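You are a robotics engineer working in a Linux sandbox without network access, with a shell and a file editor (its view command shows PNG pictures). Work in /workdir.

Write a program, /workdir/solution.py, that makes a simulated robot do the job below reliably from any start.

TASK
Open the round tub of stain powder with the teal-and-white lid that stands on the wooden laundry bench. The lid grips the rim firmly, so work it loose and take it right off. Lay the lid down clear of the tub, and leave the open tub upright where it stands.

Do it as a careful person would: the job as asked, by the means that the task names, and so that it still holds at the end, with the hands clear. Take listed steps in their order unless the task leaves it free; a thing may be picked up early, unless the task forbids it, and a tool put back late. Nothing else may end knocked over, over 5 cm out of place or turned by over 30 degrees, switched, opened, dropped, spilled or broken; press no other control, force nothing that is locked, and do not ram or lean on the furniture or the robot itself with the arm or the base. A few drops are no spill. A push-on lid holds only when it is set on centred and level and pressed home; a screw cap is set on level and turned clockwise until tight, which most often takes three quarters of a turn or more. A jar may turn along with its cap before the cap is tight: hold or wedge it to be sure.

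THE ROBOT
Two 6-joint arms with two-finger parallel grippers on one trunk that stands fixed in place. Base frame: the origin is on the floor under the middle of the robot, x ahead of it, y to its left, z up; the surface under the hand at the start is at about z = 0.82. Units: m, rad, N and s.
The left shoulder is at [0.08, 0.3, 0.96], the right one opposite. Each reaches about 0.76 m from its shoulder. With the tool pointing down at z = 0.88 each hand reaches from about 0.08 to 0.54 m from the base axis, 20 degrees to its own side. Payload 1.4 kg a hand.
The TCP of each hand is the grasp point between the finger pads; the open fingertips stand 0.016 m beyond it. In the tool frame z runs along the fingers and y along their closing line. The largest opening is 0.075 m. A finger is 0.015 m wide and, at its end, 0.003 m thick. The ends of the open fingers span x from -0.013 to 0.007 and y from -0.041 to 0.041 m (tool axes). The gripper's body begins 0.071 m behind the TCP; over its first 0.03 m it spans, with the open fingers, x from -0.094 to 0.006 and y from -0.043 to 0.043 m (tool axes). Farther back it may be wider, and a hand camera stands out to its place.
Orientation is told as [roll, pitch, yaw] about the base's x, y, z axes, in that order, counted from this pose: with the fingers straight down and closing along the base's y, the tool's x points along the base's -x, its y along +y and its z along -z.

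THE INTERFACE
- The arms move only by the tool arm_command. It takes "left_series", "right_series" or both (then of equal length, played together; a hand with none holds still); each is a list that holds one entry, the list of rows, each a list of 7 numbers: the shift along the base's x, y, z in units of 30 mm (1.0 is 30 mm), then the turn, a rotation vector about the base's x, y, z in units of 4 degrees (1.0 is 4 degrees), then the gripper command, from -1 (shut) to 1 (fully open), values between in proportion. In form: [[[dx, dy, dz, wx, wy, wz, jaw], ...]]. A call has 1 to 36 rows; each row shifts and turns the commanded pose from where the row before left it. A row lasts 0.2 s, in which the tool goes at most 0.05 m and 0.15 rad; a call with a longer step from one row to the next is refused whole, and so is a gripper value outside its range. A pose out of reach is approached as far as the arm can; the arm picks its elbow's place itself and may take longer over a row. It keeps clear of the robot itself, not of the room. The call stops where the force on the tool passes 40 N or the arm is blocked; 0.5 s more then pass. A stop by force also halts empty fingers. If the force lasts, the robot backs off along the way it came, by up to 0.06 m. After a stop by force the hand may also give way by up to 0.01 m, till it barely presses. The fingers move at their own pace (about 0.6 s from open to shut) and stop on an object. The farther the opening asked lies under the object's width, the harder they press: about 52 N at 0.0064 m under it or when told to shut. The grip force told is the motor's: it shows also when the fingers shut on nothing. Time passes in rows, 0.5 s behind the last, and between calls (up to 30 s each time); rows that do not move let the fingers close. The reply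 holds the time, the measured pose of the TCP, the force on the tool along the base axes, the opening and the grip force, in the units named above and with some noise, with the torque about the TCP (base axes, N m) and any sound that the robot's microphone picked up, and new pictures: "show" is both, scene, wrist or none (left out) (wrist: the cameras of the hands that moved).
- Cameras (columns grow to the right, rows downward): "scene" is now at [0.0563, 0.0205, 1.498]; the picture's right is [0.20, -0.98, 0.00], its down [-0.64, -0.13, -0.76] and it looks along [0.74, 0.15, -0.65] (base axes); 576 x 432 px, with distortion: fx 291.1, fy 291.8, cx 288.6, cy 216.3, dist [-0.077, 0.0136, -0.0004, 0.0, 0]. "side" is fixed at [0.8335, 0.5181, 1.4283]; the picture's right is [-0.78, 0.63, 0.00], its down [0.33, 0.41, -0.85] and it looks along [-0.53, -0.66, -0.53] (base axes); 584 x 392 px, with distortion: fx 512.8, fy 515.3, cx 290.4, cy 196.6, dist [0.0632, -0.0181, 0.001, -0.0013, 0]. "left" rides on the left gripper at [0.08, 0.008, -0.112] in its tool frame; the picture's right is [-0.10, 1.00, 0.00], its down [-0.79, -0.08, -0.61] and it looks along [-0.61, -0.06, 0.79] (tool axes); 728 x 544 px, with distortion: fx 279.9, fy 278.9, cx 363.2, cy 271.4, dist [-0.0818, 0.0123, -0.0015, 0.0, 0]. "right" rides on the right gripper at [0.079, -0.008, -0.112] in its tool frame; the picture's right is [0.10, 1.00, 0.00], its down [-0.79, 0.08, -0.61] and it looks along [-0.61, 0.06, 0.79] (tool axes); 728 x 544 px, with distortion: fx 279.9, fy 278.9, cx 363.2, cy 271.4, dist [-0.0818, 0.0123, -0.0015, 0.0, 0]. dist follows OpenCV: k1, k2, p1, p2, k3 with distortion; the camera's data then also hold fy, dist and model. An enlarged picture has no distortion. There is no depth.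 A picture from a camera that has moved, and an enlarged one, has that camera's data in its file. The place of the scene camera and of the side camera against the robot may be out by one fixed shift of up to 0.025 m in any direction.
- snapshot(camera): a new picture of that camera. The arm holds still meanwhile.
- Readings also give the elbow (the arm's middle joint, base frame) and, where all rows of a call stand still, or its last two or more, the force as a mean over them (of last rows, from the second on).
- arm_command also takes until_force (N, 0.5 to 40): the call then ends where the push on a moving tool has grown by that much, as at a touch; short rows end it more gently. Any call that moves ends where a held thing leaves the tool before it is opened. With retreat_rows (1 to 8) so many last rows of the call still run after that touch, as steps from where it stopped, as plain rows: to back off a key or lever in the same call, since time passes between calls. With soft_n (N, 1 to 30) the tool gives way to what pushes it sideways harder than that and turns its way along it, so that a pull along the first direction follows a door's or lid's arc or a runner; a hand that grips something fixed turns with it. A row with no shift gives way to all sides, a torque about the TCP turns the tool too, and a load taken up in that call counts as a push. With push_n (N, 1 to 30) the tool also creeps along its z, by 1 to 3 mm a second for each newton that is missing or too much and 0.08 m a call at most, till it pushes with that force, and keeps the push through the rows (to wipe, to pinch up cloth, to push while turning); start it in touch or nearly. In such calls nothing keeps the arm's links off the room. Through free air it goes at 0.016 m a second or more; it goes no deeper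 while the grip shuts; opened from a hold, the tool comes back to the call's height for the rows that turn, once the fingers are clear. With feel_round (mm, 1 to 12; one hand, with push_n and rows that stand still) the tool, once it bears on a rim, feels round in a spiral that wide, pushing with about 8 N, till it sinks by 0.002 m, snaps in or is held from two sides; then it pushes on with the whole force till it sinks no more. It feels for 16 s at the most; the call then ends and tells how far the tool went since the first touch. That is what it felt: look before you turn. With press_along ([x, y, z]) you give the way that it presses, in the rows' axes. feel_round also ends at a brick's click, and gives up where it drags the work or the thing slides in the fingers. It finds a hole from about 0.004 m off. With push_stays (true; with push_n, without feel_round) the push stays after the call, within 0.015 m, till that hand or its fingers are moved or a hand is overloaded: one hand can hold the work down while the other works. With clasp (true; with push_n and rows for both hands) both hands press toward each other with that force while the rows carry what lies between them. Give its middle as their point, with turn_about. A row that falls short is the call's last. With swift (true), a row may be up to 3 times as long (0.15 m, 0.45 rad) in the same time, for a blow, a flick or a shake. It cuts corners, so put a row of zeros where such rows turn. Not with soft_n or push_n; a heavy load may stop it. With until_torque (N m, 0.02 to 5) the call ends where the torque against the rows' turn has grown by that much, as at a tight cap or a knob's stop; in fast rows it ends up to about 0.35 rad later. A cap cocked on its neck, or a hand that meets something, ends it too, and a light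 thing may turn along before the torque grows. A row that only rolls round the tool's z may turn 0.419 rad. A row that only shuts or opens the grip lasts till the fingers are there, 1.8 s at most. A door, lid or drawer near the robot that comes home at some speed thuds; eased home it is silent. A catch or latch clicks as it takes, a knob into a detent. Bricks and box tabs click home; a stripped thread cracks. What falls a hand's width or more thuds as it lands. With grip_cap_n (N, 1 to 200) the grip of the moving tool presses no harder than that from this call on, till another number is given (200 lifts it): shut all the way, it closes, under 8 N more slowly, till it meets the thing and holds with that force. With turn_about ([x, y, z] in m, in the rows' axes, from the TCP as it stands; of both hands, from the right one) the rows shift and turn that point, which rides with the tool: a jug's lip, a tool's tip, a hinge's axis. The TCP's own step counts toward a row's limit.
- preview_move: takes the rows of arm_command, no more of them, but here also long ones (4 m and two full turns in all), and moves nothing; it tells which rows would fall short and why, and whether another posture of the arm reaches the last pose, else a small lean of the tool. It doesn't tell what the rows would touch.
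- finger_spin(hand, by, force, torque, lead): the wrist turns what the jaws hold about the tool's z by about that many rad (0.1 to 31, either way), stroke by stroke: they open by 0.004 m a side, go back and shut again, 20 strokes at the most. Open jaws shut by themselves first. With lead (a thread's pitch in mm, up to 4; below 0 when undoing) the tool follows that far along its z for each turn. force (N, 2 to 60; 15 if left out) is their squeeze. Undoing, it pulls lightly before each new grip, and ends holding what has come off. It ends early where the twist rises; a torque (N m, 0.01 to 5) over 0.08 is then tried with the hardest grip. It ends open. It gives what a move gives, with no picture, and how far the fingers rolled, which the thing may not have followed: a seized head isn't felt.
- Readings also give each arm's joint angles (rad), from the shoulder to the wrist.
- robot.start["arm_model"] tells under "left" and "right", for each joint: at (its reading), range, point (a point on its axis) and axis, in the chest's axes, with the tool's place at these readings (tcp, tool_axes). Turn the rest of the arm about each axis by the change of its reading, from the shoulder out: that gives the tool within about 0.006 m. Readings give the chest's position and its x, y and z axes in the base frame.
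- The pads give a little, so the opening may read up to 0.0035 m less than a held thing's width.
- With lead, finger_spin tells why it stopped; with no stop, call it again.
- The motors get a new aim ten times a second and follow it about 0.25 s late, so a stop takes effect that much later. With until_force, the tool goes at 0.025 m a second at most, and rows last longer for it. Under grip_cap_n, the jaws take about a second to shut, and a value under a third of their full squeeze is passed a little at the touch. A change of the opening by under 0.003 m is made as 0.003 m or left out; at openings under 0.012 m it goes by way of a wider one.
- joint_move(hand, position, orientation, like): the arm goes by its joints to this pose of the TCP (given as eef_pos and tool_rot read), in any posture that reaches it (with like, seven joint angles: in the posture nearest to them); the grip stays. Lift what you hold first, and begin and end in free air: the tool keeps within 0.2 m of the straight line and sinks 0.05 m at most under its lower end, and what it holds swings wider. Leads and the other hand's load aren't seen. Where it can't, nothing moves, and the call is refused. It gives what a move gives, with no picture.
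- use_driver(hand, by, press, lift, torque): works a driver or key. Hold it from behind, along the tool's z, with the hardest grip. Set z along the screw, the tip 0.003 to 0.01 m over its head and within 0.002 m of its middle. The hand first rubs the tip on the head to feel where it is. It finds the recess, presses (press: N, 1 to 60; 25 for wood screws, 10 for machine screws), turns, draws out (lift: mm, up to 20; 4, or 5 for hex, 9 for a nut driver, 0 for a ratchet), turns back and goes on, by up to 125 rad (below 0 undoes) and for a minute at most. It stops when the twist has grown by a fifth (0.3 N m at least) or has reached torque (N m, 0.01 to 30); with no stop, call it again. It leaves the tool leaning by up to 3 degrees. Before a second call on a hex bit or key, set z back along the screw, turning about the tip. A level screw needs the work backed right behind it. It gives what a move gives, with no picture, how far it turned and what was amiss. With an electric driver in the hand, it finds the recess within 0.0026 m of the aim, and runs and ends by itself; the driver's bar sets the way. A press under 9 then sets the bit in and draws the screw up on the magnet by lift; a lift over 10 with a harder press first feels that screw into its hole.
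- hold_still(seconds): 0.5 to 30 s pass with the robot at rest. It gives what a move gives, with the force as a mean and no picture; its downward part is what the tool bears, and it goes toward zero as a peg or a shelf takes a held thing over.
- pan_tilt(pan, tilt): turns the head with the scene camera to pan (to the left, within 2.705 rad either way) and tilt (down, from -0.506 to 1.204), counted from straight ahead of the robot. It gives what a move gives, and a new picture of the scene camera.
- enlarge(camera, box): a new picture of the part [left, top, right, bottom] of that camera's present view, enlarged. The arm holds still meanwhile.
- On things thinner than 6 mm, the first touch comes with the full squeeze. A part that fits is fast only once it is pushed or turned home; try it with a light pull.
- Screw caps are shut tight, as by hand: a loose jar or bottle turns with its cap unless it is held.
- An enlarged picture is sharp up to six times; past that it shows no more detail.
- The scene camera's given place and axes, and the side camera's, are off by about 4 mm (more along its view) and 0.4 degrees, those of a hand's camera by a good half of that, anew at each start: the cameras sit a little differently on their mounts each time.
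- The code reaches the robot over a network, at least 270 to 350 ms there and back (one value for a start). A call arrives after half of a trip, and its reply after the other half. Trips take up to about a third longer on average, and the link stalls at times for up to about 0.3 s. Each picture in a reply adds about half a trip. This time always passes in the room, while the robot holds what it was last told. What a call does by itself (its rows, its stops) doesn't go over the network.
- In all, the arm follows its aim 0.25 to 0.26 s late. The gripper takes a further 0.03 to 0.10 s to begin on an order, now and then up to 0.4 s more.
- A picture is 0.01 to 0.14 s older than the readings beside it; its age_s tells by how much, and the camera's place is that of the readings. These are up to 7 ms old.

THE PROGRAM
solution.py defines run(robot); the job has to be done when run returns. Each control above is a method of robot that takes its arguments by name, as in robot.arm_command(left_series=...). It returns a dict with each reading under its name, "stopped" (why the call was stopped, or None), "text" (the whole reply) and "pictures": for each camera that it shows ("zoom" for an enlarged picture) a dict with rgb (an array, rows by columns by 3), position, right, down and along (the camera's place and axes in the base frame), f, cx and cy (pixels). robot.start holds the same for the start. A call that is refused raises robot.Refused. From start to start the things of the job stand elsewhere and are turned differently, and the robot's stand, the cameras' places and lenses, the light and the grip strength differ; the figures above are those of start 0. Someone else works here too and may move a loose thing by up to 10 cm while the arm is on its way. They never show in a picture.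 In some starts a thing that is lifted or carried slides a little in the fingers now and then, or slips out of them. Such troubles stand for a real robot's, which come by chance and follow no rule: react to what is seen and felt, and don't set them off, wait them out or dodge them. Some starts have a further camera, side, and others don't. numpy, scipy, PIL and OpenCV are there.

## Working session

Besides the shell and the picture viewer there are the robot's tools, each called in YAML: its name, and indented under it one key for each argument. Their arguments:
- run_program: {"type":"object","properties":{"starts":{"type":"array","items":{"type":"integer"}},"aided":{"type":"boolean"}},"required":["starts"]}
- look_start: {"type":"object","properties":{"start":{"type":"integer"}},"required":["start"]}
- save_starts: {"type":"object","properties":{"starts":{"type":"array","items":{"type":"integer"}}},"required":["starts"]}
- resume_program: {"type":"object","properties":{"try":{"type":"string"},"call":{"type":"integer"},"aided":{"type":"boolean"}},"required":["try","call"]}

Start 0 reads:
t: 0.0
left_eef_pos: [0.397, 0.2978, 0.8848]
left_tool_rot: [-0.007, 0.0, -0.009]
left_contact_force: [0.2, -0.3, -0.2]
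left_wrist_torque: [-0.02, 0.0, -0.01]
left_finger_gap: 0.075
left_grasp_force: 0.2
left_joint angles: [0.003, 0.466, 0.0, 1.628, 1.045, 1.564, -0.005]
left_elbow: [0.1988, 0.2991, 1.196]
right_eef_pos: [0.3995, -0.3007, 0.8842]
right_tool_rot: [0.007, -0.01, 0.0]
right_contact_force: [0.9, -1.2, -0.3]
right_wrist_torque: [-0.02, 0.0, 0.0]
right_finger_gap: 0.075
right_grasp_force: 0.2
right_joint angles: [-0.003, 0.468, 0.0, 1.627, 1.037, 1.564, -0.005]
right_elbow: [0.1989, -0.3011, 1.196]
chest position: [0.0, -0.0, 0.96]
chest axes: [[1.0, 0.0, 0.0], [0.0, 1.0, 0.0], [0.0, 0.0, 1.0]]
head pan, tilt: [0.197, 0.71]
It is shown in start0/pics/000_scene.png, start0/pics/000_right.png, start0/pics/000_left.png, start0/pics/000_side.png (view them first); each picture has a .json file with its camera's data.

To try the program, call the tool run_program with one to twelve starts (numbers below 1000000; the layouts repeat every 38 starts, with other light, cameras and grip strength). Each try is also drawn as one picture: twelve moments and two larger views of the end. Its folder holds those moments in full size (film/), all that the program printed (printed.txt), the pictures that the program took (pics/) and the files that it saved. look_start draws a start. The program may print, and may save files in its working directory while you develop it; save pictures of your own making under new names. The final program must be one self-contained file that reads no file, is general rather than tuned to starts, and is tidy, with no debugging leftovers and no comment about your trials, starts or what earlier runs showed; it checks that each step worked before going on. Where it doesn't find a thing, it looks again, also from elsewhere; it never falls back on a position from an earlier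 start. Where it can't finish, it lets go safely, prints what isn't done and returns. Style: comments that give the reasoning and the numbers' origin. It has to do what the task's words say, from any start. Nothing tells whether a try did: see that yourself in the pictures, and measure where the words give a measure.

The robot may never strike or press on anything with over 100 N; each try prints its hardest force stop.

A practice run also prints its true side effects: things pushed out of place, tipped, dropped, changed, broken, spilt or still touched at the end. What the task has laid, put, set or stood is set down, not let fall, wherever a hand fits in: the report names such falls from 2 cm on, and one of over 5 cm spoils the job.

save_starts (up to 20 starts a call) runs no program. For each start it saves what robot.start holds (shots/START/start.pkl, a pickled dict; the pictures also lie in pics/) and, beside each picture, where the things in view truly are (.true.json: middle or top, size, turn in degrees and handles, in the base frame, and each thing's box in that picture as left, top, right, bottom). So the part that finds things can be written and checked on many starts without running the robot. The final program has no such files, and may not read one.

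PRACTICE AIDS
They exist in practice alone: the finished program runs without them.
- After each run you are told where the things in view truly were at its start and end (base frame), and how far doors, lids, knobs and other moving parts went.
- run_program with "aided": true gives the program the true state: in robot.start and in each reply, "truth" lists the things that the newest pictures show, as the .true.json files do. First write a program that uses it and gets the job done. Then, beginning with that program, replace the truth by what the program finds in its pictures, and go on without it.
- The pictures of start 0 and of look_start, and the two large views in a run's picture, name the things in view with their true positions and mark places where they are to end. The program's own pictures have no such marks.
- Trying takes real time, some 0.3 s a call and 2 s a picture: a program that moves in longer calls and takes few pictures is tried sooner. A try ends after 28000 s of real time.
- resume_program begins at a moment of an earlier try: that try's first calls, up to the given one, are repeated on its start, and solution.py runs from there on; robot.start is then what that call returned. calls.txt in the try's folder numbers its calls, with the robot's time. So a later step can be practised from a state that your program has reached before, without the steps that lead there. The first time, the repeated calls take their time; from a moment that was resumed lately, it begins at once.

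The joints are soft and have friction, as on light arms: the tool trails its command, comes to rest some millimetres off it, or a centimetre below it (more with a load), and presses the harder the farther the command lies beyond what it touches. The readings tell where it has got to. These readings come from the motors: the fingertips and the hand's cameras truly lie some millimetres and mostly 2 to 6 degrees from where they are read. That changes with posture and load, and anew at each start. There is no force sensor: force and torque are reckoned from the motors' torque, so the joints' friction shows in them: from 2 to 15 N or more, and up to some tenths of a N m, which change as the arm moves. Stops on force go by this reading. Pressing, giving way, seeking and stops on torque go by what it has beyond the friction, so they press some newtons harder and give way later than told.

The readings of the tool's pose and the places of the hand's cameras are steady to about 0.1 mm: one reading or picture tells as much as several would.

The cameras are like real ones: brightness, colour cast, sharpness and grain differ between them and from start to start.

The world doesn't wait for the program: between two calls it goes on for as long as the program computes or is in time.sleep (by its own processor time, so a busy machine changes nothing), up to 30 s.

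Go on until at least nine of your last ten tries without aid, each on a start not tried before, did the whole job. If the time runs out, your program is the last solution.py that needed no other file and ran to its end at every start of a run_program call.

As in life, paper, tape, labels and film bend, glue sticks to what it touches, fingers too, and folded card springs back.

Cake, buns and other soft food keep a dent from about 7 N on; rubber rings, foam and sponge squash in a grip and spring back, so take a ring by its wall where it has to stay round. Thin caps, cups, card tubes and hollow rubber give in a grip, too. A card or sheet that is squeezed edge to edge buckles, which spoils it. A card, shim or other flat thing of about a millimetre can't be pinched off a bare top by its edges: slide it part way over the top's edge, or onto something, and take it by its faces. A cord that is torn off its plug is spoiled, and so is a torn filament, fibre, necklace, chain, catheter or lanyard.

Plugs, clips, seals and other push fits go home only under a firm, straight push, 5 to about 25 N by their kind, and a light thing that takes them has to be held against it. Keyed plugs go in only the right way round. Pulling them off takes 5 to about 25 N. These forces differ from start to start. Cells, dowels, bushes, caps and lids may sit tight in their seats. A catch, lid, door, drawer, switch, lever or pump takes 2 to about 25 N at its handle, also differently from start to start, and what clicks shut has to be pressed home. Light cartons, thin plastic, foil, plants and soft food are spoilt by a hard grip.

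```bash
cd /workdir && ls -laR . | head -50 && cat start0/pics/*.json && nproc && free -g && python3 -V
```

```text
.:
total 16
drwxr-xr-x  4 agent agent 4096 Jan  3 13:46 .
drwxr-xr-x 22 root  root  4096 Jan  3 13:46 ..
drwxr-xr-x  2 agent agent 4096 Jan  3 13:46 pics
drwxr-xr-x  3 agent agent 4096 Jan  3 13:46 start0

./pics:
total 8
drwxr-xr-x 2 agent agent 4096 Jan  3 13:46 .
drwxr-xr-x 4 agent agent 4096 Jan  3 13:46 ..

./start0:
total 12
drwxr-xr-x 3 agent agent 4096 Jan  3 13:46 .
drwxr-xr-x 4 agent agent 4096 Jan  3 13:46 ..
drwxr-xr-x 2 agent agent 4096 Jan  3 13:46 pics

./start0/pics:
total 1632
drwxr-xr-x 2 agent agent   4096 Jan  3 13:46 .
drwxr-xr-x 3 agent agent   4096 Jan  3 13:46 ..
-rw-r--r-- 1 agent agent    275 Jan  1  1970 000_left.json
-rw-r--r-- 1 agent agent 503988 Jan  1  1970 000_left.png
-rw-r--r-- 1 agent agent    273 Jan  1  1970 000_right.json
-rw-r--r-- 1 agent agent 471063 Jan  1  1970 000_right.png
-rw-r--r-- 1 agent agent    270 Jan  1  1970 000_scene.json
-rw-r--r-- 1 agent agent 325117 Jan  1  1970 000_scene.png
-rw-r--r-- 1 agent agent    274 Jan  1  1970 000_side.json
-rw-r--r-- 1 agent agent 335125 Jan  1  1970 000_side.png
{"position": [0.3189, 0.3057, 0.9972], "right": [0.1077, 0.9942, -0.0059], "down": [0.786, -0.0816, 0.6128], "along": [0.6088, -0.0706, -0.7902], "f": 279.9, "cx": 363.2, "cy": 271.4, "fy": 278.9, "dist": [-0.0818, 0.0123, -0.0015, 0.0, 0], "model": "radial", "age_s": 0.026}{"position": [0.3192, -0.3084, 0.9958], "right": [-0.0969, 0.9953, 0.0061], "down": [0.7812, 0.0724, 0.62], "along": [0.6166, 0.0648, -0.7846], "f": 279.9, "cx": 363.2, "cy": 271.4, "fy": 278.9, "dist": [-0.0818, 0.0123, -0.0015, 0.0, 0], "model": "radial", "age_s": 0.018}{"position": [0.0563, 0.0205, 1.498], "right": [0.1965, -0.9805, 0.0],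 "down": [-0.64, -0.1283, -0.7576], "along": [0.7428, 0.1489, -0.6528], "f": 291.1, "cx": 288.6, "cy": 216.3, "fy": 291.8, "dist": [-0.077, 0.0136, -0.0004, 0.0, 0], "model": "radial", "age_s": 0.028}{"position": [0.8335, 0.5181, 1.4283], "right": [-0.7776, 0.6287, 0.0], "down": [0.3325, 0.4112, -0.8487], "along": [-0.5336, -0.66, -0.5288], "f": 512.8, "cx": 290.4, "cy": 196.6, "fy": 515.3, "dist": [0.0632, -0.0181, 0.001, -0.0013, 0], "model": "radial", "age_s": 0.019}2
               total        used        free      shared  buff/cache   available
Mem:               3           0           3           0           0           3
Swap:              0           0           0
Python 3.13.15
```

View /workdir/start0/pics/000_scene.png

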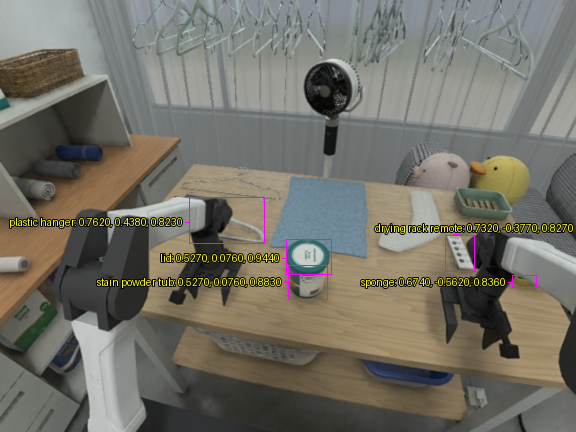

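View /workdir/start0/pics/000_right.png

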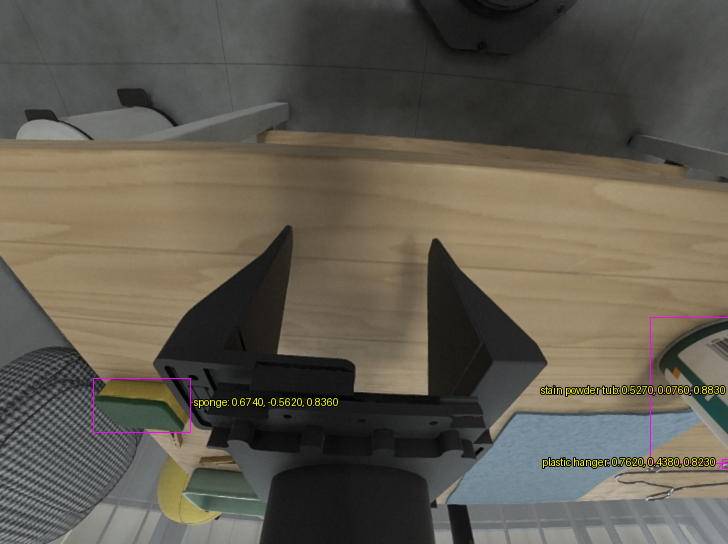

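View /workdir/start0/pics/000_left.png

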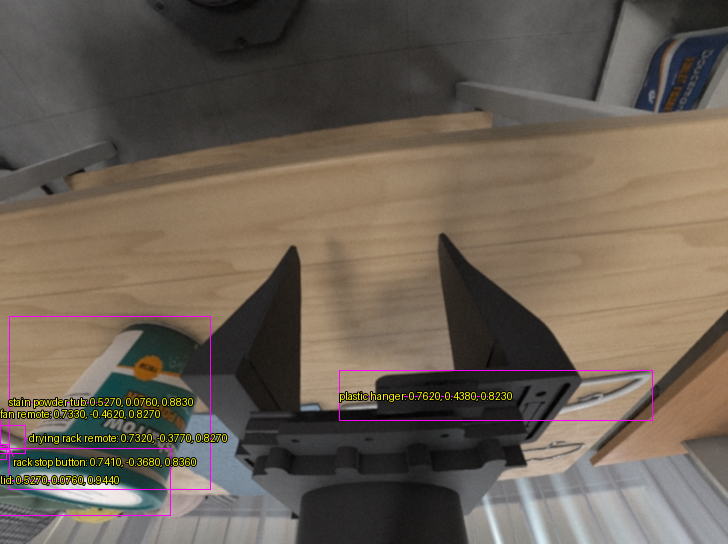

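View /workdir/start0/pics/000_side.png

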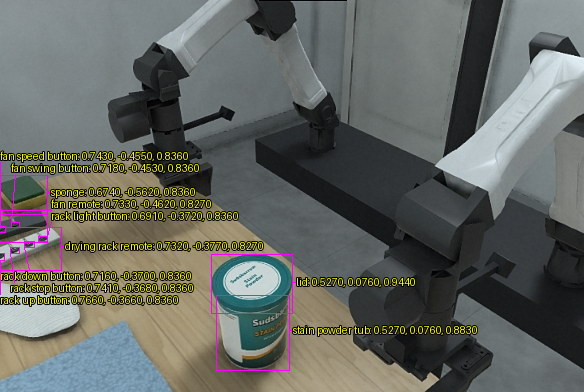

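save_starts:
  starts: [0,1,2,3,4,5,6,7,8,9,10,11,12,13,14,15,16,17,18,19]

```text
shots/0: start.pkl, pics/000_scene.true.json, pics/000_right.true.json, pics/000_left.true.json, pics/000_side.true.json
shots/1: start.pkl, pics/000_scene.true.json, pics/000_right.true.json, pics/000_left.true.json, pics/000_side.true.json
shots/2: start.pkl, pics/000_scene.true.json, pics/000_right.true.json, pics/000_left.true.json, pics/000_side.true.json
shots/3: start.pkl, pics/000_scene.true.json, pics/000_right.true.json, pics/000_left.true.json, pics/000_side.true.json
shots/4: start.pkl, pics/000_scene.true.json, pics/000_right.true.json, pics/000_left.true.json, pics/000_side.true.json
shots/5: start.pkl, pics/000_scene.true.json, pics/000_right.true.json, pics/000_left.true.json, pics/000_side.true.json
shots/6: start.pkl, pics/000_scene.true.json, pics/000_right.true.json, pics/000_left.true.json, pics/000_side.true.json
shots/7: start.pkl, pics/000_scene.true.json, pics/000_right.true.json, pics/000_left.true.json, pics/000_side.true.json
shots/8: start.pkl, pics/000_scene.true.json, pics/000_right.true.json, pics/000_left.true.json, pics/000_side.true.json
shots/9: start.pkl, pics/000_scene.true.json, pics/000_right.true.json, pics/000_left.true.json, pics/000_side.true.json
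shots/10: start.pkl, pics/000_scene.true.json, pics/000_right.true.json, pics/000_left.true.json, pics/000_side.true.json
shots/11: start.pkl, pics/000_scene.true.json, pics/000_right.true.json, pics/000_left.true.json, pics/000_side.true.json
shots/12: start.pkl, pics/000_scene.true.json, pics/000_right.true.json, pics/000_left.true.json, pics/000_side.true.json
shots/13: start.pkl, pics/000_scene.true.json, pics/000_right.true.json, pics/000_left.true.json, pics/000_side.true.json
shots/14: start.pkl, pics/000_scene.true.json, pics/000_right.true.json, pics/000_left.true.json, pics/000_side.true.json
shots/15: start.pkl, pics/000_scene.true.json, pics/000_right.true.json, pics/000_left.true.json, pics/000_side.true.json
shots/16: start.pkl, pics/000_scene.true.json, pics/000_right.true.json, pics/000_left.true.json, pics/000_side.true.json
shots/17: start.pkl, pics/000_scene.true.json, pics/000_right.true.json, pics/000_left.true.json, pics/000_side.true.json
shots/18: start.pkl, pics/000_scene.true.json, pics/000_right.true.json, pics/000_left.true.json, pics/000_side.true.json
shots/19: start.pkl, pics/000_scene.true.json, pics/000_right.true.json, pics/000_left.true.json, pics/000_side.true.json
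```

```bash
cd /workdir && ls -R shots/0 && cat shots/0/pics/000_scene.true.json && python3 -c "
import pickle
s=pickle.load(open('shots/0/start.pkl','rb'))
for k,v in s.items():
    if k=='pictures':
        for c,p in v.items(): print(c,{a:(b if a!='rgb' else b.shape) for a,b in p.items()})
    else: print(k,':',v)
"
```

```text
shots/0:
pics
start.pkl

shots/0/pics:
000_left.json
000_left.png
000_left.true.json
000_right.json
000_right.png
000_right.true.json
000_scene.json
000_scene.png
000_scene.true.json
000_side.json
000_side.png
000_side.true.json
{"time_s": 0.0, "things": [{"name": "stain powder tub", "centre": [0.527, 0.076, 0.883], "size": [0.104, 0.104, 0.125], "yaw": -170.0, "tilt": 0, "foot_top_z": [0.82, 0.945], "box": [288, 265, 327, 299]}, {"name": "lid", "centre": [0.527, 0.076, 0.944], "size": [0.112, 0.112, 0.01], "yaw": -170.0, "tilt": 0, "foot_top_z": [0.939, 0.949], "box": [286, 239, 331, 274]}, {"name": "rack light button", "centre": [0.691, -0.372, 0.836], "handles": [[0.691, -0.372, 0.837]], "moves": "slides", "axis": [0.0, 0.0, -1.0], "now": -0.0, "shut_open": [0.0, 0.002]}, {"name": "rack down button", "centre": [0.716, -0.37, 0.836], "handles": [[0.716, -0.37, 0.837]], "moves": "slides", "axis": [0.0, 0.0, -1.0], "now": -0.0, "shut_open": [0.0, 0.002]}, {"name": "drying rack remote", "centre": [0.732, -0.377, 0.827], "size": [0.046, 0.135, 0.015], "yaw": -85.0, "tilt": 0, "foot_top_z": [0.82, 0.835], "box": [445, 235, 474, 271]}, {"name": "plastic hanger", "centre": [0.762, 0.438, 0.823], "size": [0.409, 0.006, 0.215], "yaw": -89.0, "tilt": 90, "foot_top_z": [0.82, 0.826], "box": [189, 197, 264, 243]}, {"name": "rack stop button", "centre": [0.741, -0.368, 0.836], "handles": [[0.741, -0.368, 0.837]], "moves": "slides", "axis": [0.0, 0.0, -1.0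], "now": -0.0, "shut_open": [0.0, 0.002]}, {"name": "fan swing button", "centre": [0.718, -0.453, 0.836], "handles": [[0.718, -0.453, 0.837]], "moves": "slides", "axis": [0.0, 0.0, -1.0], "now": -0.0, "shut_open": [0.0, 0.002]}, {"name": "fan remote", "centre": [0.733, -0.462, 0.827], "size": [0.046, 0.135, 0.015], "yaw": -94.0, "tilt": 0, "foot_top_z": [0.82, 0.835]}, {"name": "rack up button", "centre": [0.766, -0.366, 0.836], "handles": [[0.766, -0.366, 0.837]], "moves": "slides", "axis": [0.0, 0.0, -1.0], "now": -0.0, "shut_open": [0.0, 0.002]}, {"name": "fan speed button", "centre": [0.743, -0.455, 0.836], "handles": [[0.743, -0.455, 0.837]], "moves": "slides", "axis": [0.0, 0.0, -1.0], "now": -0.0, "shut_open": [0.0, 0.002]}, {"name": "sponge", "centre": [0.674, -0.562, 0.836], "corners": [[0.707, -0.605, 0.823], [0.701, -0.516, 0.823], [0.641, -0.52, 0.823], [0.647, -0.609, 0.849]], "top_z": 0.852, "box": [512, 275, 536, 287]}]}stopped : None
text : t: 0.0
left_eef_pos: [0.397, 0.2978, 0.8848]
left_tool_rot: [-0.007, 0.0, -0.009]
left_contact_force: [0.2, -0.3, -0.2]
left_wrist_torque: [-0.02, 0.0, -0.01]
left_finger_gap: 0.075
left_grasp_force: 0.2
left_joint angles: [0.003, 0.466, 0.0, 1.628, 1.045, 1.564, -0.005]
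left_elbow: [0.1988, 0.2991, 1.196]
right_eef_pos: [0.3995, -0.3007, 0.8842]
right_tool_rot: [0.007, -0.01, 0.0]
right_contact_force: [0.9, -1.2, -0.3]
right_wrist_torque: [-0.02, 0.0, 0.0]
right_finger_gap: 0.075
right_grasp_force: 0.2
right_joint angles: [-0.003, 0.468, 0.0, 1.627, 1.037, 1.564, -0.005]
right_elbow: [0.1989, -0.3011, 1.196]
chest position: [0.0, -0.0, 0.96]
chest axes: [[1.0, 0.0, 0.0], [0.0, 1.0, 0.0], [0.0, 0.0, 1.0]]
head pan, tilt: [0.197, 0.71]
t : 0.0
left_eef_pos : [0.397, 0.2978, 0.8848]
left_tool_rot : [-0.007, 0.0, -0.009]
left_contact_force : [0.2, -0.3, -0.2]
left_wrist_torque : [-0.02, 0.0, -0.01]
left_finger_gap : 0.075
left_grasp_force : 0.2
left_joint angles : [0.003, 0.466, 0.0, 1.628, 1.045, 1.564, -0.005]
left_elbow : [0.1988, 0.2991, 1.196]
right_eef_pos : [0.3995, -0.3007, 0.8842]
right_tool_rot : [0.007, -0.01, 0.0]
right_contact_force : [0.9, -1.2, -0.3]
right_wrist_torque : [-0.02, 0.0, 0.0]
right_finger_gap : 0.075
right_grasp_force : 0.2
right_joint angles : [-0.003, 0.468, 0.0, 1.627, 1.037, 1.564, -0.005]
right_elbow : [0.1989, -0.3011, 1.196]
chest position : [0.0, -0.0, 0.96]
chest axes : [[1.0, 0.0, 0.0], [0.0, 1.0, 0.0], [0.0, 0.0, 1.0]]
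head pan, tilt : [0.197, 0.71]
scene {'position': array([0.0563, 0.0205, 1.498 ]), 'right': array([ 0.1965, -0.9805,  0.    ]), 'down': array([-0.64  , -0.1283, -0.7576]), 'along': array([ 0.7428,  0.1489, -0.6528]), 'f': 291.1, 'cx': 288.6, 'cy': 216.3, 'fy': 291.8, 'dist': array([-0.077 ,  0.0136, -0.0004,  0.    ,  0.    ]), 'model': 'radial', 'age_s': 0.028, 'rgb': (432, 576, 3)}
right {'position': array([ 0.3192, -0.3084,  0.9958]), 'right': array([-0.0969,  0.9953,  0.0061]), 'down': array([0.7812, 0.0724, 0.62  ]), 'along': array([ 0.6166,  0.0648, -0.7846]), 'f': 279.9, 'cx': 363.2, 'cy': 271.4, 'fy': 278.9, 'dist': array([-0.0818,  0.0123, -0.0015,  0.    ,  0.    ]), 'model': 'radial', 'age_s': 0.018, 'rgb': (544, 728, 3)}
left {'position': array([0.3189, 0.3057, 0.9972]), 'right': array([ 0.1077,  0.9942, -0.0059]), 'down': array([ 0.786 , -0.0816,  0.6128]), 'along': array([ 0.6088, -0.0706, -0.7902]), 'f': 279.9, 'cx': 363.2, 'cy': 271.4, 'fy': 278.9, 'dist': array([-0.0818,  0.0123, -0.0015,  0.    ,  0.    ]), 'model': 'radial', 'age_s': 0.026, 'rgb': (544, 728, 3)}
side {'position': array([0.8335, 0.5181, 1.4283]), 'right': array([-0.7776,  0.6287,  0.    ]), 'down': array([ 0.3325,  0.4112, -0.8487]), 'along': array([-0.5336, -0.66  , -0.5288]), 'f': 512.8, 'cx': 290.4, 'cy': 196.6, 'fy': 515.3, 'dist': array([ 0.0632, -0.0181,  0.001 , -0.0013,  0.    ]), 'model': 'radial', 'age_s': 0.019, 'rgb': (392, 584, 3)}
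arm_model : {'left': {'at': [0.00419, 0.46618, 0.0, 1.62857, 1.04632, 1.56451, -0.00506], 'range': [[-2.58309, 3.01942], [-1.53589, 2.05949], [0.0, 0.0], [0.03491, 3.05433], [-1.53589, 1.53589], [0.03491, 3.10669], [-2.05949, 2.05949]], 'point': [[0.06, 0.3, -0.0409], [0.08, 0.2999, 0.0], [0.08, 0.2999, 0.0], [0.1986, 0.2994, 0.2358], [0.4408, 0.2984, 0.1652], [0.4804, 0.2982, 0.0913], [0.4409, 0.2982, 0.0559]], 'axis': [[0.0, 0.0, -1.0], [0.0042, 1.0, 0.0], [0.0, 0.0, 0.0], [0.0042, 1.0, 0.0], [0.0042, 1.0, 0.0], [1.0, -0.0042, 0.0007], [-0.0006, 0.0064, 1.0]], 'slides': [False, False, False, False, False, False, False], 'tcp': [0.397, 0.2977, -0.0751], 'tool_axes': [[-1.0, 0.0092, -0.0007], [0.0092, 0.9999, -0.0064], [0.0006, -0.0064, -1.0]]}, 'right': {'at': [-0.00436, 0.46705, 0.0, 1.62734, 1.03742, 1.56416, -0.00454], 'range': [[-2.58309, 3.01942], [-1.53589, 2.05949], [0.0, 0.0], [0.03491, 3.05433], [-1.53589, 1.53589], [0.03491, 3.10669], [-2.05949, 2.05949]], 'point': [[0.06, -0.3, -0.0409], [0.08, -0.3001, 0.0], [0.08, -0.3001, 0.0], [0.1989, -0.3006, 0.2357], [0.4411, -0.3016, 0.1652], [0.4813, -0.3018, 0.0915], [0.4421, -0.3014, 0.0559]], 'axis': [[0.0, 0.0, 1.0], [0.0043, 1.0, 0.0], [0.0, 0.0, 0.0], [0.0043, 1.0, 0.0], [0.0043, 1.0, 0.0], [-0.9999, 0.0043, -0.0096], [0.0097, 0.0065, -0.9999]], 'slides': [False, False, False, False, False, False, False], 'tcp': [0.3994, -0.3006, -0.0756], 'tool_axes': [[-1.0, -0.0002, -0.0097], [-0.0003, 1.0, 0.0065], [0.0097, 0.0065, -0.9999]]}}
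```

save_starts:
  starts: [20,21,22,23,24,25,26,27,28,29,30,31,32,33,34,35,36,37]

```text
shots/20: start.pkl, pics/000_scene.true.json, pics/000_right.true.json, pics/000_left.true.json, pics/000_side.true.json
shots/21: start.pkl, pics/000_scene.true.json, pics/000_right.true.json, pics/000_left.true.json, pics/000_side.true.json
shots/22: start.pkl, pics/000_scene.true.json, pics/000_right.true.json, pics/000_left.true.json, pics/000_side.true.json
shots/23: start.pkl, pics/000_scene.true.json, pics/000_right.true.json, pics/000_left.true.json, pics/000_side.true.json
shots/24: start.pkl, pics/000_scene.true.json, pics/000_right.true.json, pics/000_left.true.json, pics/000_side.true.json
shots/25: start.pkl, pics/000_scene.true.json, pics/000_right.true.json, pics/000_left.true.json, pics/000_side.true.json
shots/26: start.pkl, pics/000_scene.true.json, pics/000_right.true.json, pics/000_left.true.json, pics/000_side.true.json
shots/27: start.pkl, pics/000_scene.true.json, pics/000_right.true.json, pics/000_left.true.json, pics/000_side.true.json
shots/28: start.pkl, pics/000_scene.true.json, pics/000_right.true.json, pics/000_left.true.json, pics/000_side.true.json
shots/29: start.pkl, pics/000_scene.true.json, pics/000_right.true.json, pics/000_left.true.json, pics/000_side.true.json
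shots/30: start.pkl, pics/000_scene.true.json, pics/000_right.true.json, pics/000_left.true.json, pics/000_side.true.json
shots/31: start.pkl, pics/000_scene.true.json, pics/000_right.true.json, pics/000_left.true.json, pics/000_side.true.json
shots/32: start.pkl, pics/000_scene.true.json, pics/000_right.true.json, pics/000_left.true.json, pics/000_side.true.json
shots/33: start.pkl, pics/000_scene.true.json, pics/000_right.true.json, pics/000_left.true.json, pics/000_side.true.json
shots/34: start.pkl, pics/000_scene.true.json, pics/000_right.true.json, pics/000_left.true.json, pics/000_side.true.json
shots/35: start.pkl, pics/000_scene.true.json, pics/000_right.true.json, pics/000_left.true.json, pics/000_side.true.json
shots/36: start.pkl, pics/000_scene.true.json, pics/000_right.true.json, pics/000_left.true.json, pics/000_side.true.json
shots/37: start.pkl, pics/000_scene.true.json, pics/000_right.true.json, pics/000_left.true.json, pics/000_side.true.json
```

```bash
cd /workdir && cat > summ.py <<'E'
import pickle,json,glob,os,numpy as np
for i in sorted(int(d) for d in os.listdir('shots')):
    s=pickle.load(open(f'shots/{i}/start.pkl','rb'))
    th={}
    for f in glob.glob(f'shots/{i}/pics/*.true.json'):
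        for t in json.load(open(f))['things']: th[t['name']]=t
    t=th.get('stain powder tub',{});l=th.get('lid',{})
    print(i,t.get('centre'),t.get('size'),t.get('yaw'),t.get('foot_top_z'),'| lid',l.get('size'),l.get('yaw'),l.get('foot_top_z'),'|',s['left_eef_pos'],s['right_eef_pos'],s['head pan, tilt'],list(s['pictures']),s['left_finger_gap'],s['chest position'], [k for k in th if 'button' not in k and k not in('lid','stain powder tub')])
E
python3 summ.py
```

```text
0 [0.527, 0.076, 0.883] [0.104, 0.104, 0.125] -170.0 [0.82, 0.945] | lid [0.112, 0.112, 0.01] -170.0 [0.939, 0.949] | [0.397, 0.2978, 0.8848] [0.3995, -0.3007, 0.8842] [0.197, 0.71] ['scene', 'right', 'left', 'side'] 0.075 [0.0, -0.0, 0.96] ['drying rack remote', 'plastic hanger', 'fan remote', 'sponge']
1 [0.517, 0.034, 0.883] [0.104, 0.104, 0.125] 75.0 [0.82, 0.945] | lid [0.112, 0.112, 0.01] 75.0 [0.939, 0.949] | [0.3982, 0.3004, 0.8852] [0.3985, -0.3014, 0.884] [-0.223, 0.85] ['scene', 'right', 'left', 'side'] 0.075 [-0.0001, -0.0, 0.9599] ['plastic hanger', 'drying rack remote', 'sponge', 'fan remote']
2 [0.542, -0.013, 0.883] [0.104, 0.104, 0.125] 103.0 [0.82, 0.945] | lid [0.112, 0.112, 0.01] 103.0 [0.939, 0.949] | [0.3976, 0.2981, 0.8855] [0.3978, -0.2998, 0.8845] [0.106, 1.025] ['scene', 'right', 'left', 'side'] 0.0749 [0.0001, -0.0, 0.96] ['plastic hanger', 'drying rack remote', 'sponge', 'fan remote']
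3 [0.556, -0.006, 0.883] [0.104, 0.104, 0.125] -131.0 [0.82, 0.945] | lid [0.112, 0.112, 0.01] -131.0 [0.939, 0.949] | [0.3938, 0.2994, 0.892] [0.3977, -0.2989, 0.8842] [-0.12, 0.768] ['scene', 'right', 'left', 'side'] 0.075 [0.0, 0.0, 0.96] ['plastic hanger', 'drying rack remote', 'sponge', 'fan remote']
4 [0.584, -0.132, 0.883] [0.104, 0.104, 0.125] -111.0 [0.82, 0.945] | lid [0.112, 0.112, 0.01] -111.0 [0.939, 0.949] | [0.3924, 0.3009, 0.8896] [0.3968, -0.298, 0.8846] [-0.529, 0.99] ['scene', 'right', 'left', 'side'] 0.075 [-0.0002, 0.0, 0.9601] ['drying rack remote', 'fan remote', 'sponge', 'plastic hanger']
5 [0.462, 0.08, 0.883] [0.104, 0.104, 0.125] 26.0 [0.82, 0.945] | lid [0.112, 0.112, 0.01] 26.0 [0.939, 0.949] | [0.3967, 0.3016, 0.8849] [0.3969, -0.3021, 0.8843] [0.492, 1.077] ['scene', 'right', 'left', 'side'] 0.0749 [0.0001, -0.0001, 0.9601] ['plastic hanger', 'sponge', 'drying rack remote', 'fan remote']
6 [0.61, -0.122, 0.883] [0.104, 0.104, 0.125] 72.0 [0.82, 0.945] | lid [0.112, 0.112, 0.01] 72.0 [0.939, 0.949] | [0.3928, 0.2995, 0.8918] [0.3955, -0.3028, 0.884] [0.188, 1.005] ['scene', 'right', 'left', 'side'] 0.075 [-0.0001, 0.0001, 0.96] ['drying rack remote', 'plastic hanger', 'fan remote', 'sponge']
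7 [0.61, 0.164, 0.883] [0.104, 0.104, 0.125] -107.0 [0.82, 0.945] | lid [0.112, 0.112, 0.01] -107.0 [0.939, 0.949] | [0.3975, 0.3004, 0.8856] [0.3976, -0.3, 0.8853] [-0.124, 0.813] ['scene', 'right', 'left', 'side'] 0.0749 [0.0, -0.0, 0.9601] ['plastic hanger', 'drying rack remote', 'sponge', 'fan remote']
8 [0.546, -0.09, 0.883] [0.104, 0.104, 0.125] -110.0 [0.82, 0.945] | lid [0.112, 0.112, 0.01] -110.0 [0.939, 0.949] | [0.3977, 0.301, 0.8864] [0.3981, -0.3003, 0.8848] [0.037, 0.876] ['scene', 'right', 'left', 'side'] 0.0749 [-0.0001, 0.0, 0.9601] ['plastic hanger', 'drying rack remote', 'fan remote']
9 [0.462, -0.053, 0.883] [0.104, 0.104, 0.125] -31.0 [0.82, 0.945] | lid [0.112, 0.112, 0.01] -31.0 [0.939, 0.949] | [0.396, 0.2979, 0.885] [0.3978, -0.3029, 0.8846] [-0.412, 1.038] ['scene', 'right', 'left', 'side'] 0.075 [-0.0001, 0.0001, 0.9601] ['plastic hanger', 'drying rack remote', 'fan remote', 'sponge']
10 [0.56, 0.158, 0.883] [0.104, 0.104, 0.125] 158.0 [0.82, 0.945] | lid [0.112, 0.112, 0.01] 158.0 [0.939, 0.949] | [0.3923, 0.2995, 0.8926] [0.3962, -0.3022, 0.8839] [-0.051, 1.065] ['scene', 'right', 'left', 'side'] 0.0749 [-0.0, 0.0001, 0.9601] ['plastic hanger', 'drying rack remote', 'sponge', 'fan remote']
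11 [0.549, 0.14, 0.883] [0.104, 0.104, 0.125] -160.0 [0.82, 0.945] | lid [0.112, 0.112, 0.01] -160.0 [0.939, 0.949] | [0.3931, 0.3025, 0.8947] [0.3984, -0.3007, 0.8844] [0.435, 1.051] ['scene', 'right', 'left', 'side'] 0.075 [0.0, -0.0001, 0.9598] ['plastic hanger', 'drying rack remote', 'fan remote', 'sponge']
12 [0.432, -0.12, 0.883] [0.104, 0.104, 0.125] 82.0 [0.82, 0.945] | lid [0.112, 0.112, 0.01] 82.0 [0.939, 0.949] | [0.3978, 0.3008, 0.8848] [0.3982, -0.3027, 0.8844] [0.005, 0.864] ['scene', 'right', 'left', 'side'] 0.0751 [0.0001, -0.0, 0.9598] ['drying rack remote', 'plastic hanger', 'fan remote', 'sponge', 'sock']
13 [0.617, -0.07, 0.883] [0.104, 0.104, 0.125] -26.0 [0.82, 0.945] | lid [0.112, 0.112, 0.01] -26.0 [0.939, 0.949] | [0.3972, 0.2989, 0.886] [0.3973, -0.2984, 0.8849] [-0.476, 0.979] ['scene', 'right', 'left', 'side'] 0.0749 [0.0001, -0.0001, 0.96] ['plastic hanger', 'drying rack remote', 'fan remote', 'sponge']
14 [0.576, -0.065, 0.883] [0.104, 0.104, 0.125] -113.0 [0.82, 0.945] | lid [0.112, 0.112, 0.01] -113.0 [0.939, 0.949] | [0.4, 0.2968, 0.8856] [0.3976, -0.3035, 0.8842] [0.003, 0.702] ['scene', 'right', 'left', 'side'] 0.075 [-0.0, 0.0, 0.9599] ['plastic hanger', 'drying rack remote', 'sponge', 'fan remote']
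15 [0.533, 0.05, 0.883] [0.104, 0.104, 0.125] -24.0 [0.82, 0.945] | lid [0.112, 0.112, 0.01] -24.0 [0.939, 0.949] | [0.3964, 0.2994, 0.8855] [0.3975, -0.3017, 0.8841] [-0.063, 1.002] ['scene', 'right', 'left', 'side'] 0.075 [0.0, -0.0001, 0.9599] ['drying rack remote', 'plastic hanger', 'fan remote', 'sponge']
16 [0.455, -0.018, 0.883] [0.104, 0.104, 0.125] -140.0 [0.82, 0.945] | lid [0.112, 0.112, 0.01] -140.0 [0.939, 0.949] | [0.3978, 0.3014, 0.8858] [0.3975, -0.303, 0.8845] [-0.361, 0.887] ['scene', 'right', 'left', 'side'] 0.0749 [-0.0, -0.0, 0.9599] ['drying rack remote', 'fan remote', 'plastic hanger', 'sponge', 'sock', 'peg jaw', 'clothes peg']
17 [0.499, -0.03, 0.883] [0.104, 0.104, 0.125] -159.0 [0.82, 0.945] | lid [0.112, 0.112, 0.01] -159.0 [0.939, 0.949] | [0.3969, 0.2997, 0.8844] [0.3979, -0.3029, 0.8835] [-0.152, 0.773] ['scene', 'right', 'left', 'side'] 0.075 [-0.0001, -0.0002, 0.9597] ['plastic hanger', 'drying rack remote', 'fan remote', 'sponge']
18 [0.451, 0.164, 0.883] [0.104, 0.104, 0.125] -1.0 [0.82, 0.945] | lid [0.112, 0.112, 0.01] -1.0 [0.939, 0.949] | [0.398, 0.2999, 0.8857] [0.3987, -0.2982, 0.8848] [0.089, 0.803] ['scene', 'right', 'left', 'side'] 0.075 [-0.0002, -0.0001, 0.96] ['plastic hanger', 'drying rack remote', 'fan remote', 'sponge']
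19 [0.531, -0.145, 0.883] [0.104, 0.104, 0.125] -98.0 [0.82, 0.945] | lid [0.112, 0.112, 0.01] -98.0 [0.939, 0.949] | [0.3977, 0.3006, 0.8854] [0.3976, -0.2967, 0.8842] [-0.641, 0.866] ['scene', 'right', 'left', 'side'] 0.0749 [0.0, 0.0001, 0.9599] ['drying rack remote', 'plastic hanger']
20 [0.58, -0.054, 0.883] [0.104, 0.104, 0.125] -76.0 [0.82, 0.945] | lid [0.112, 0.112, 0.01] -76.0 [0.939, 0.949] | [0.3963, 0.3003, 0.8856] [0.3976, -0.3029, 0.8843] [-0.312, 0.97] ['scene', 'right', 'left', 'side'] 0.0749 [0.0001, 0.0001, 0.9601] ['drying rack remote', 'fan remote', 'sponge', 'plastic hanger']
21 [0.56, -0.146, 0.883] [0.104, 0.104, 0.125] -95.0 [0.82, 0.945] | lid [0.112, 0.112, 0.01] -95.0 [0.939, 0.949] | [0.3978, 0.3012, 0.8851] [0.3976, -0.303, 0.8842] [-0.49, 1.059] ['scene', 'right', 'left', 'side'] 0.075 [0.0003, 0.0003, 0.9601] ['plastic hanger', 'drying rack remote', 'fan remote', 'sponge']
22 [0.618, 0.001, 0.883] [0.104, 0.104, 0.125] -15.0 [0.82, 0.945] | lid [0.112, 0.112, 0.01] -15.0 [0.939, 0.949] | [0.3966, 0.303, 0.8847] [0.3963, -0.3008, 0.884] [0.0, 0.806] ['scene', 'right', 'left', 'side'] 0.0749 [0.0, 0.0, 0.9601] ['drying rack remote', 'fan remote', 'sponge', 'plastic hanger']
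23 [0.554, 0.086, 0.883] [0.104, 0.104, 0.125] 168.0 [0.82, 0.945] | lid [0.112, 0.112, 0.01] 168.0 [0.939, 0.949] | [0.3964, 0.3005, 0.8881] [0.3957, -0.3027, 0.8839] [0.305, 0.922] ['scene', 'right', 'left', 'side'] 0.075 [-0.0002, 0.0002, 0.9599] ['plastic hanger', 'drying rack remote', 'fan remote', 'sponge']
24 [0.555, 0.045, 0.883] [0.104, 0.104, 0.125] 4.0 [0.82, 0.945] | lid [0.112, 0.112, 0.01] 4.0 [0.939, 0.949] | [0.3993, 0.3031, 0.8848] [0.3965, -0.2996, 0.884] [-0.215, 0.782] ['scene', 'right', 'left', 'side'] 0.075 [-0.0, -0.0, 0.9601] ['plastic hanger', 'drying rack remote', 'fan remote', 'sponge']
25 [0.543, 0.075, 0.883] [0.104, 0.104, 0.125] 121.0 [0.82, 0.945] | lid [0.112, 0.112, 0.01] 121.0 [0.939, 0.949] | [0.3986, 0.2969, 0.8846] [0.3936, -0.3006, 0.8841] [0.276, 0.855] ['scene', 'right', 'left', 'side'] 0.0751 [0.0001, 0.0, 0.96] ['drying rack remote', 'plastic hanger', 'fan remote', 'sponge']
26 [0.549, -0.063, 0.883] [0.104, 0.104, 0.125] -44.0 [0.82, 0.945] | lid [0.112, 0.112, 0.01] -44.0 [0.939, 0.949] | [0.3971, 0.2972, 0.8853] [0.3985, -0.2989, 0.8843] [-0.314, 0.892] ['scene', 'right', 'left', 'side'] 0.075 [-0.0002, 0.0001, 0.96] ['drying rack remote', 'plastic hanger']
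27 [0.631, 0.152, 0.883] [0.104, 0.104, 0.125] 87.0 [0.82, 0.945] | lid [0.112, 0.112, 0.01] 87.0 [0.939, 0.949] | [0.397, 0.301, 0.8863] [0.3975, -0.3008, 0.8853] [0.44, 0.88] ['scene', 'right', 'left', 'side'] 0.0749 [-0.0, 0.0001, 0.96] ['drying rack remote', 'sponge', 'fan remote', 'plastic hanger']
28 [0.456, -0.005, 0.883] [0.104, 0.104, 0.125] 105.0 [0.82, 0.945] | lid [0.112, 0.112, 0.01] 105.0 [0.939, 0.949] | [0.3975, 0.2994, 0.8849] [0.3987, -0.2991, 0.8841] [-0.18, 1.019] ['scene', 'right', 'left', 'side'] 0.0752 [-0.0001, 0.0, 0.9599] ['plastic hanger', 'drying rack remote', 'fan remote', 'sponge']
29 [0.568, 0.121, 0.883] [0.104, 0.104, 0.125] -51.0 [0.82, 0.945] | lid [0.112, 0.112, 0.01] -51.0 [0.939, 0.949] | [0.3971, 0.3005, 0.8854] [0.3969, -0.3, 0.8847] [-0.169, 0.67] ['scene', 'right', 'left', 'side'] 0.075 [0.0001, -0.0003, 0.9599] ['plastic hanger', 'drying rack remote', 'sponge', 'fan remote']
30 [0.48, -0.078, 0.883] [0.104, 0.104, 0.125] -87.0 [0.82, 0.945] | lid [0.112, 0.112, 0.01] -87.0 [0.939, 0.949] | [0.3981, 0.2969, 0.8849] [0.3965, -0.2997, 0.8844] [-0.291, 1.103] ['scene', 'right', 'left', 'side'] 0.075 [0.0, -0.0001, 0.9599] ['plastic hanger', 'fan remote']
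31 [0.561, -0.023, 0.883] [0.104, 0.104, 0.125] -97.0 [0.82, 0.945] | lid [0.112, 0.112, 0.01] -97.0 [0.939, 0.949] | [0.3967, 0.298, 0.885] [0.3973, -0.2999, 0.8839] [-0.379, 0.922] ['scene', 'right', 'left', 'side'] 0.075 [-0.0, 0.0, 0.9599] ['drying rack remote', 'sponge', 'plastic hanger', 'fan remote']
32 [0.495, -0.062, 0.883] [0.104, 0.104, 0.125] -146.0 [0.82, 0.945] | lid [0.112, 0.112, 0.01] -146.0 [0.939, 0.949] | [0.3972, 0.3011, 0.8853] [0.3933, -0.3003, 0.8849] [-0.4, 0.744] ['scene', 'right', 'left', 'side'] 0.0749 [-0.0001, 0.0001, 0.96] ['plastic hanger', 'drying rack remote', 'sponge', 'fan remote']
33 [0.479, -0.157, 0.883] [0.104, 0.104, 0.125] 33.0 [0.82, 0.945] | lid [0.112, 0.112, 0.01] 33.0 [0.939, 0.949] | [0.3965, 0.3013, 0.8861] [0.3995, -0.3004, 0.8846] [0.106, 1.016] ['scene', 'right', 'left', 'side'] 0.0751 [0.0, -0.0002, 0.9601] ['drying rack remote', 'plastic hanger', 'fan remote', 'sponge']
34 [0.507, -0.091, 0.883] [0.104, 0.104, 0.125] -4.0 [0.82, 0.945] | lid [0.112, 0.112, 0.01] -4.0 [0.939, 0.949] | [0.3933, 0.301, 0.8867] [0.3977, -0.2985, 0.8846] [-0.236, 0.731] ['scene', 'right', 'left', 'side'] 0.075 [-0.0, -0.0, 0.96] ['plastic hanger', 'drying rack remote', 'fan remote', 'sponge']
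35 [0.53, -0.075, 0.883] [0.104, 0.104, 0.125] -31.0 [0.82, 0.945] | lid [0.112, 0.112, 0.01] -31.0 [0.939, 0.949] | [0.399, 0.2976, 0.885] [0.3972, -0.3028, 0.8844] [-0.525, 0.75] ['scene', 'right', 'left', 'side'] 0.075 [-0.0, 0.0001, 0.9601] ['plastic hanger', 'drying rack remote']
36 [0.457, 0.089, 0.883] [0.104, 0.104, 0.125] 95.0 [0.82, 0.945] | lid [0.112, 0.112, 0.01] 95.0 [0.939, 0.949] | [0.3952, 0.3009, 0.8855] [0.3969, -0.3028, 0.8843] [0.188, 0.866] ['scene', 'right', 'left', 'side'] 0.0749 [-0.0001, 0.0001, 0.96] ['plastic hanger', 'drying rack remote', 'fan remote', 'sponge']
37 [0.594, -0.015, 0.883] [0.104, 0.104, 0.125] 7.0 [0.82, 0.945] | lid [0.112, 0.112, 0.01] 7.0 [0.939, 0.949] | [0.3956, 0.298, 0.8879] [0.3978, -0.3006, 0.8843] [0.162, 0.733] ['scene', 'right', 'left', 'side'] 0.075 [-0.0001, -0.0001, 0.9601] ['plastic hanger', 'drying rack remote']
```

```bash
cd /workdir && mkdir -p my && cat > mont.py <<'E'
import pickle,numpy as np,cv2,sys
def mont(ims,cols,name,scale=1):
    h=max(i.shape[0] for i in ims);w=max(i.shape[1] for i in ims)
    rows=(len(ims)+cols-1)//cols
    M=np.zeros((rows*h,cols*w,3),np.uint8)
    for k,i in enumerate(ims): M[k//cols*h:k//cols*h+i.shape[0],k%cols*w:k%cols*w+i.shape[1]]=i
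    if scale!=1: M=cv2.resize(M,None,fx=scale,fy=scale,interpolation=cv2.INTER_AREA if scale<1 else cv2.INTER_CUBIC)
    cv2.imwrite(name,M[...,::-1])
if __name__=='__main__':
    S=[pickle.load(open(f'shots/{i}/start.pkl','rb')) for i in range(38)]
    mont([s['pictures']['scene']['rgb'] for s in S[:12]],4,'my/m_scene.png',0.85)
    mont([s['pictures']['side']['rgb'] for s in S[:12]],4,'my/m_side.png',0.85)
E
python3 mont.py
```

```text
(no output)
```

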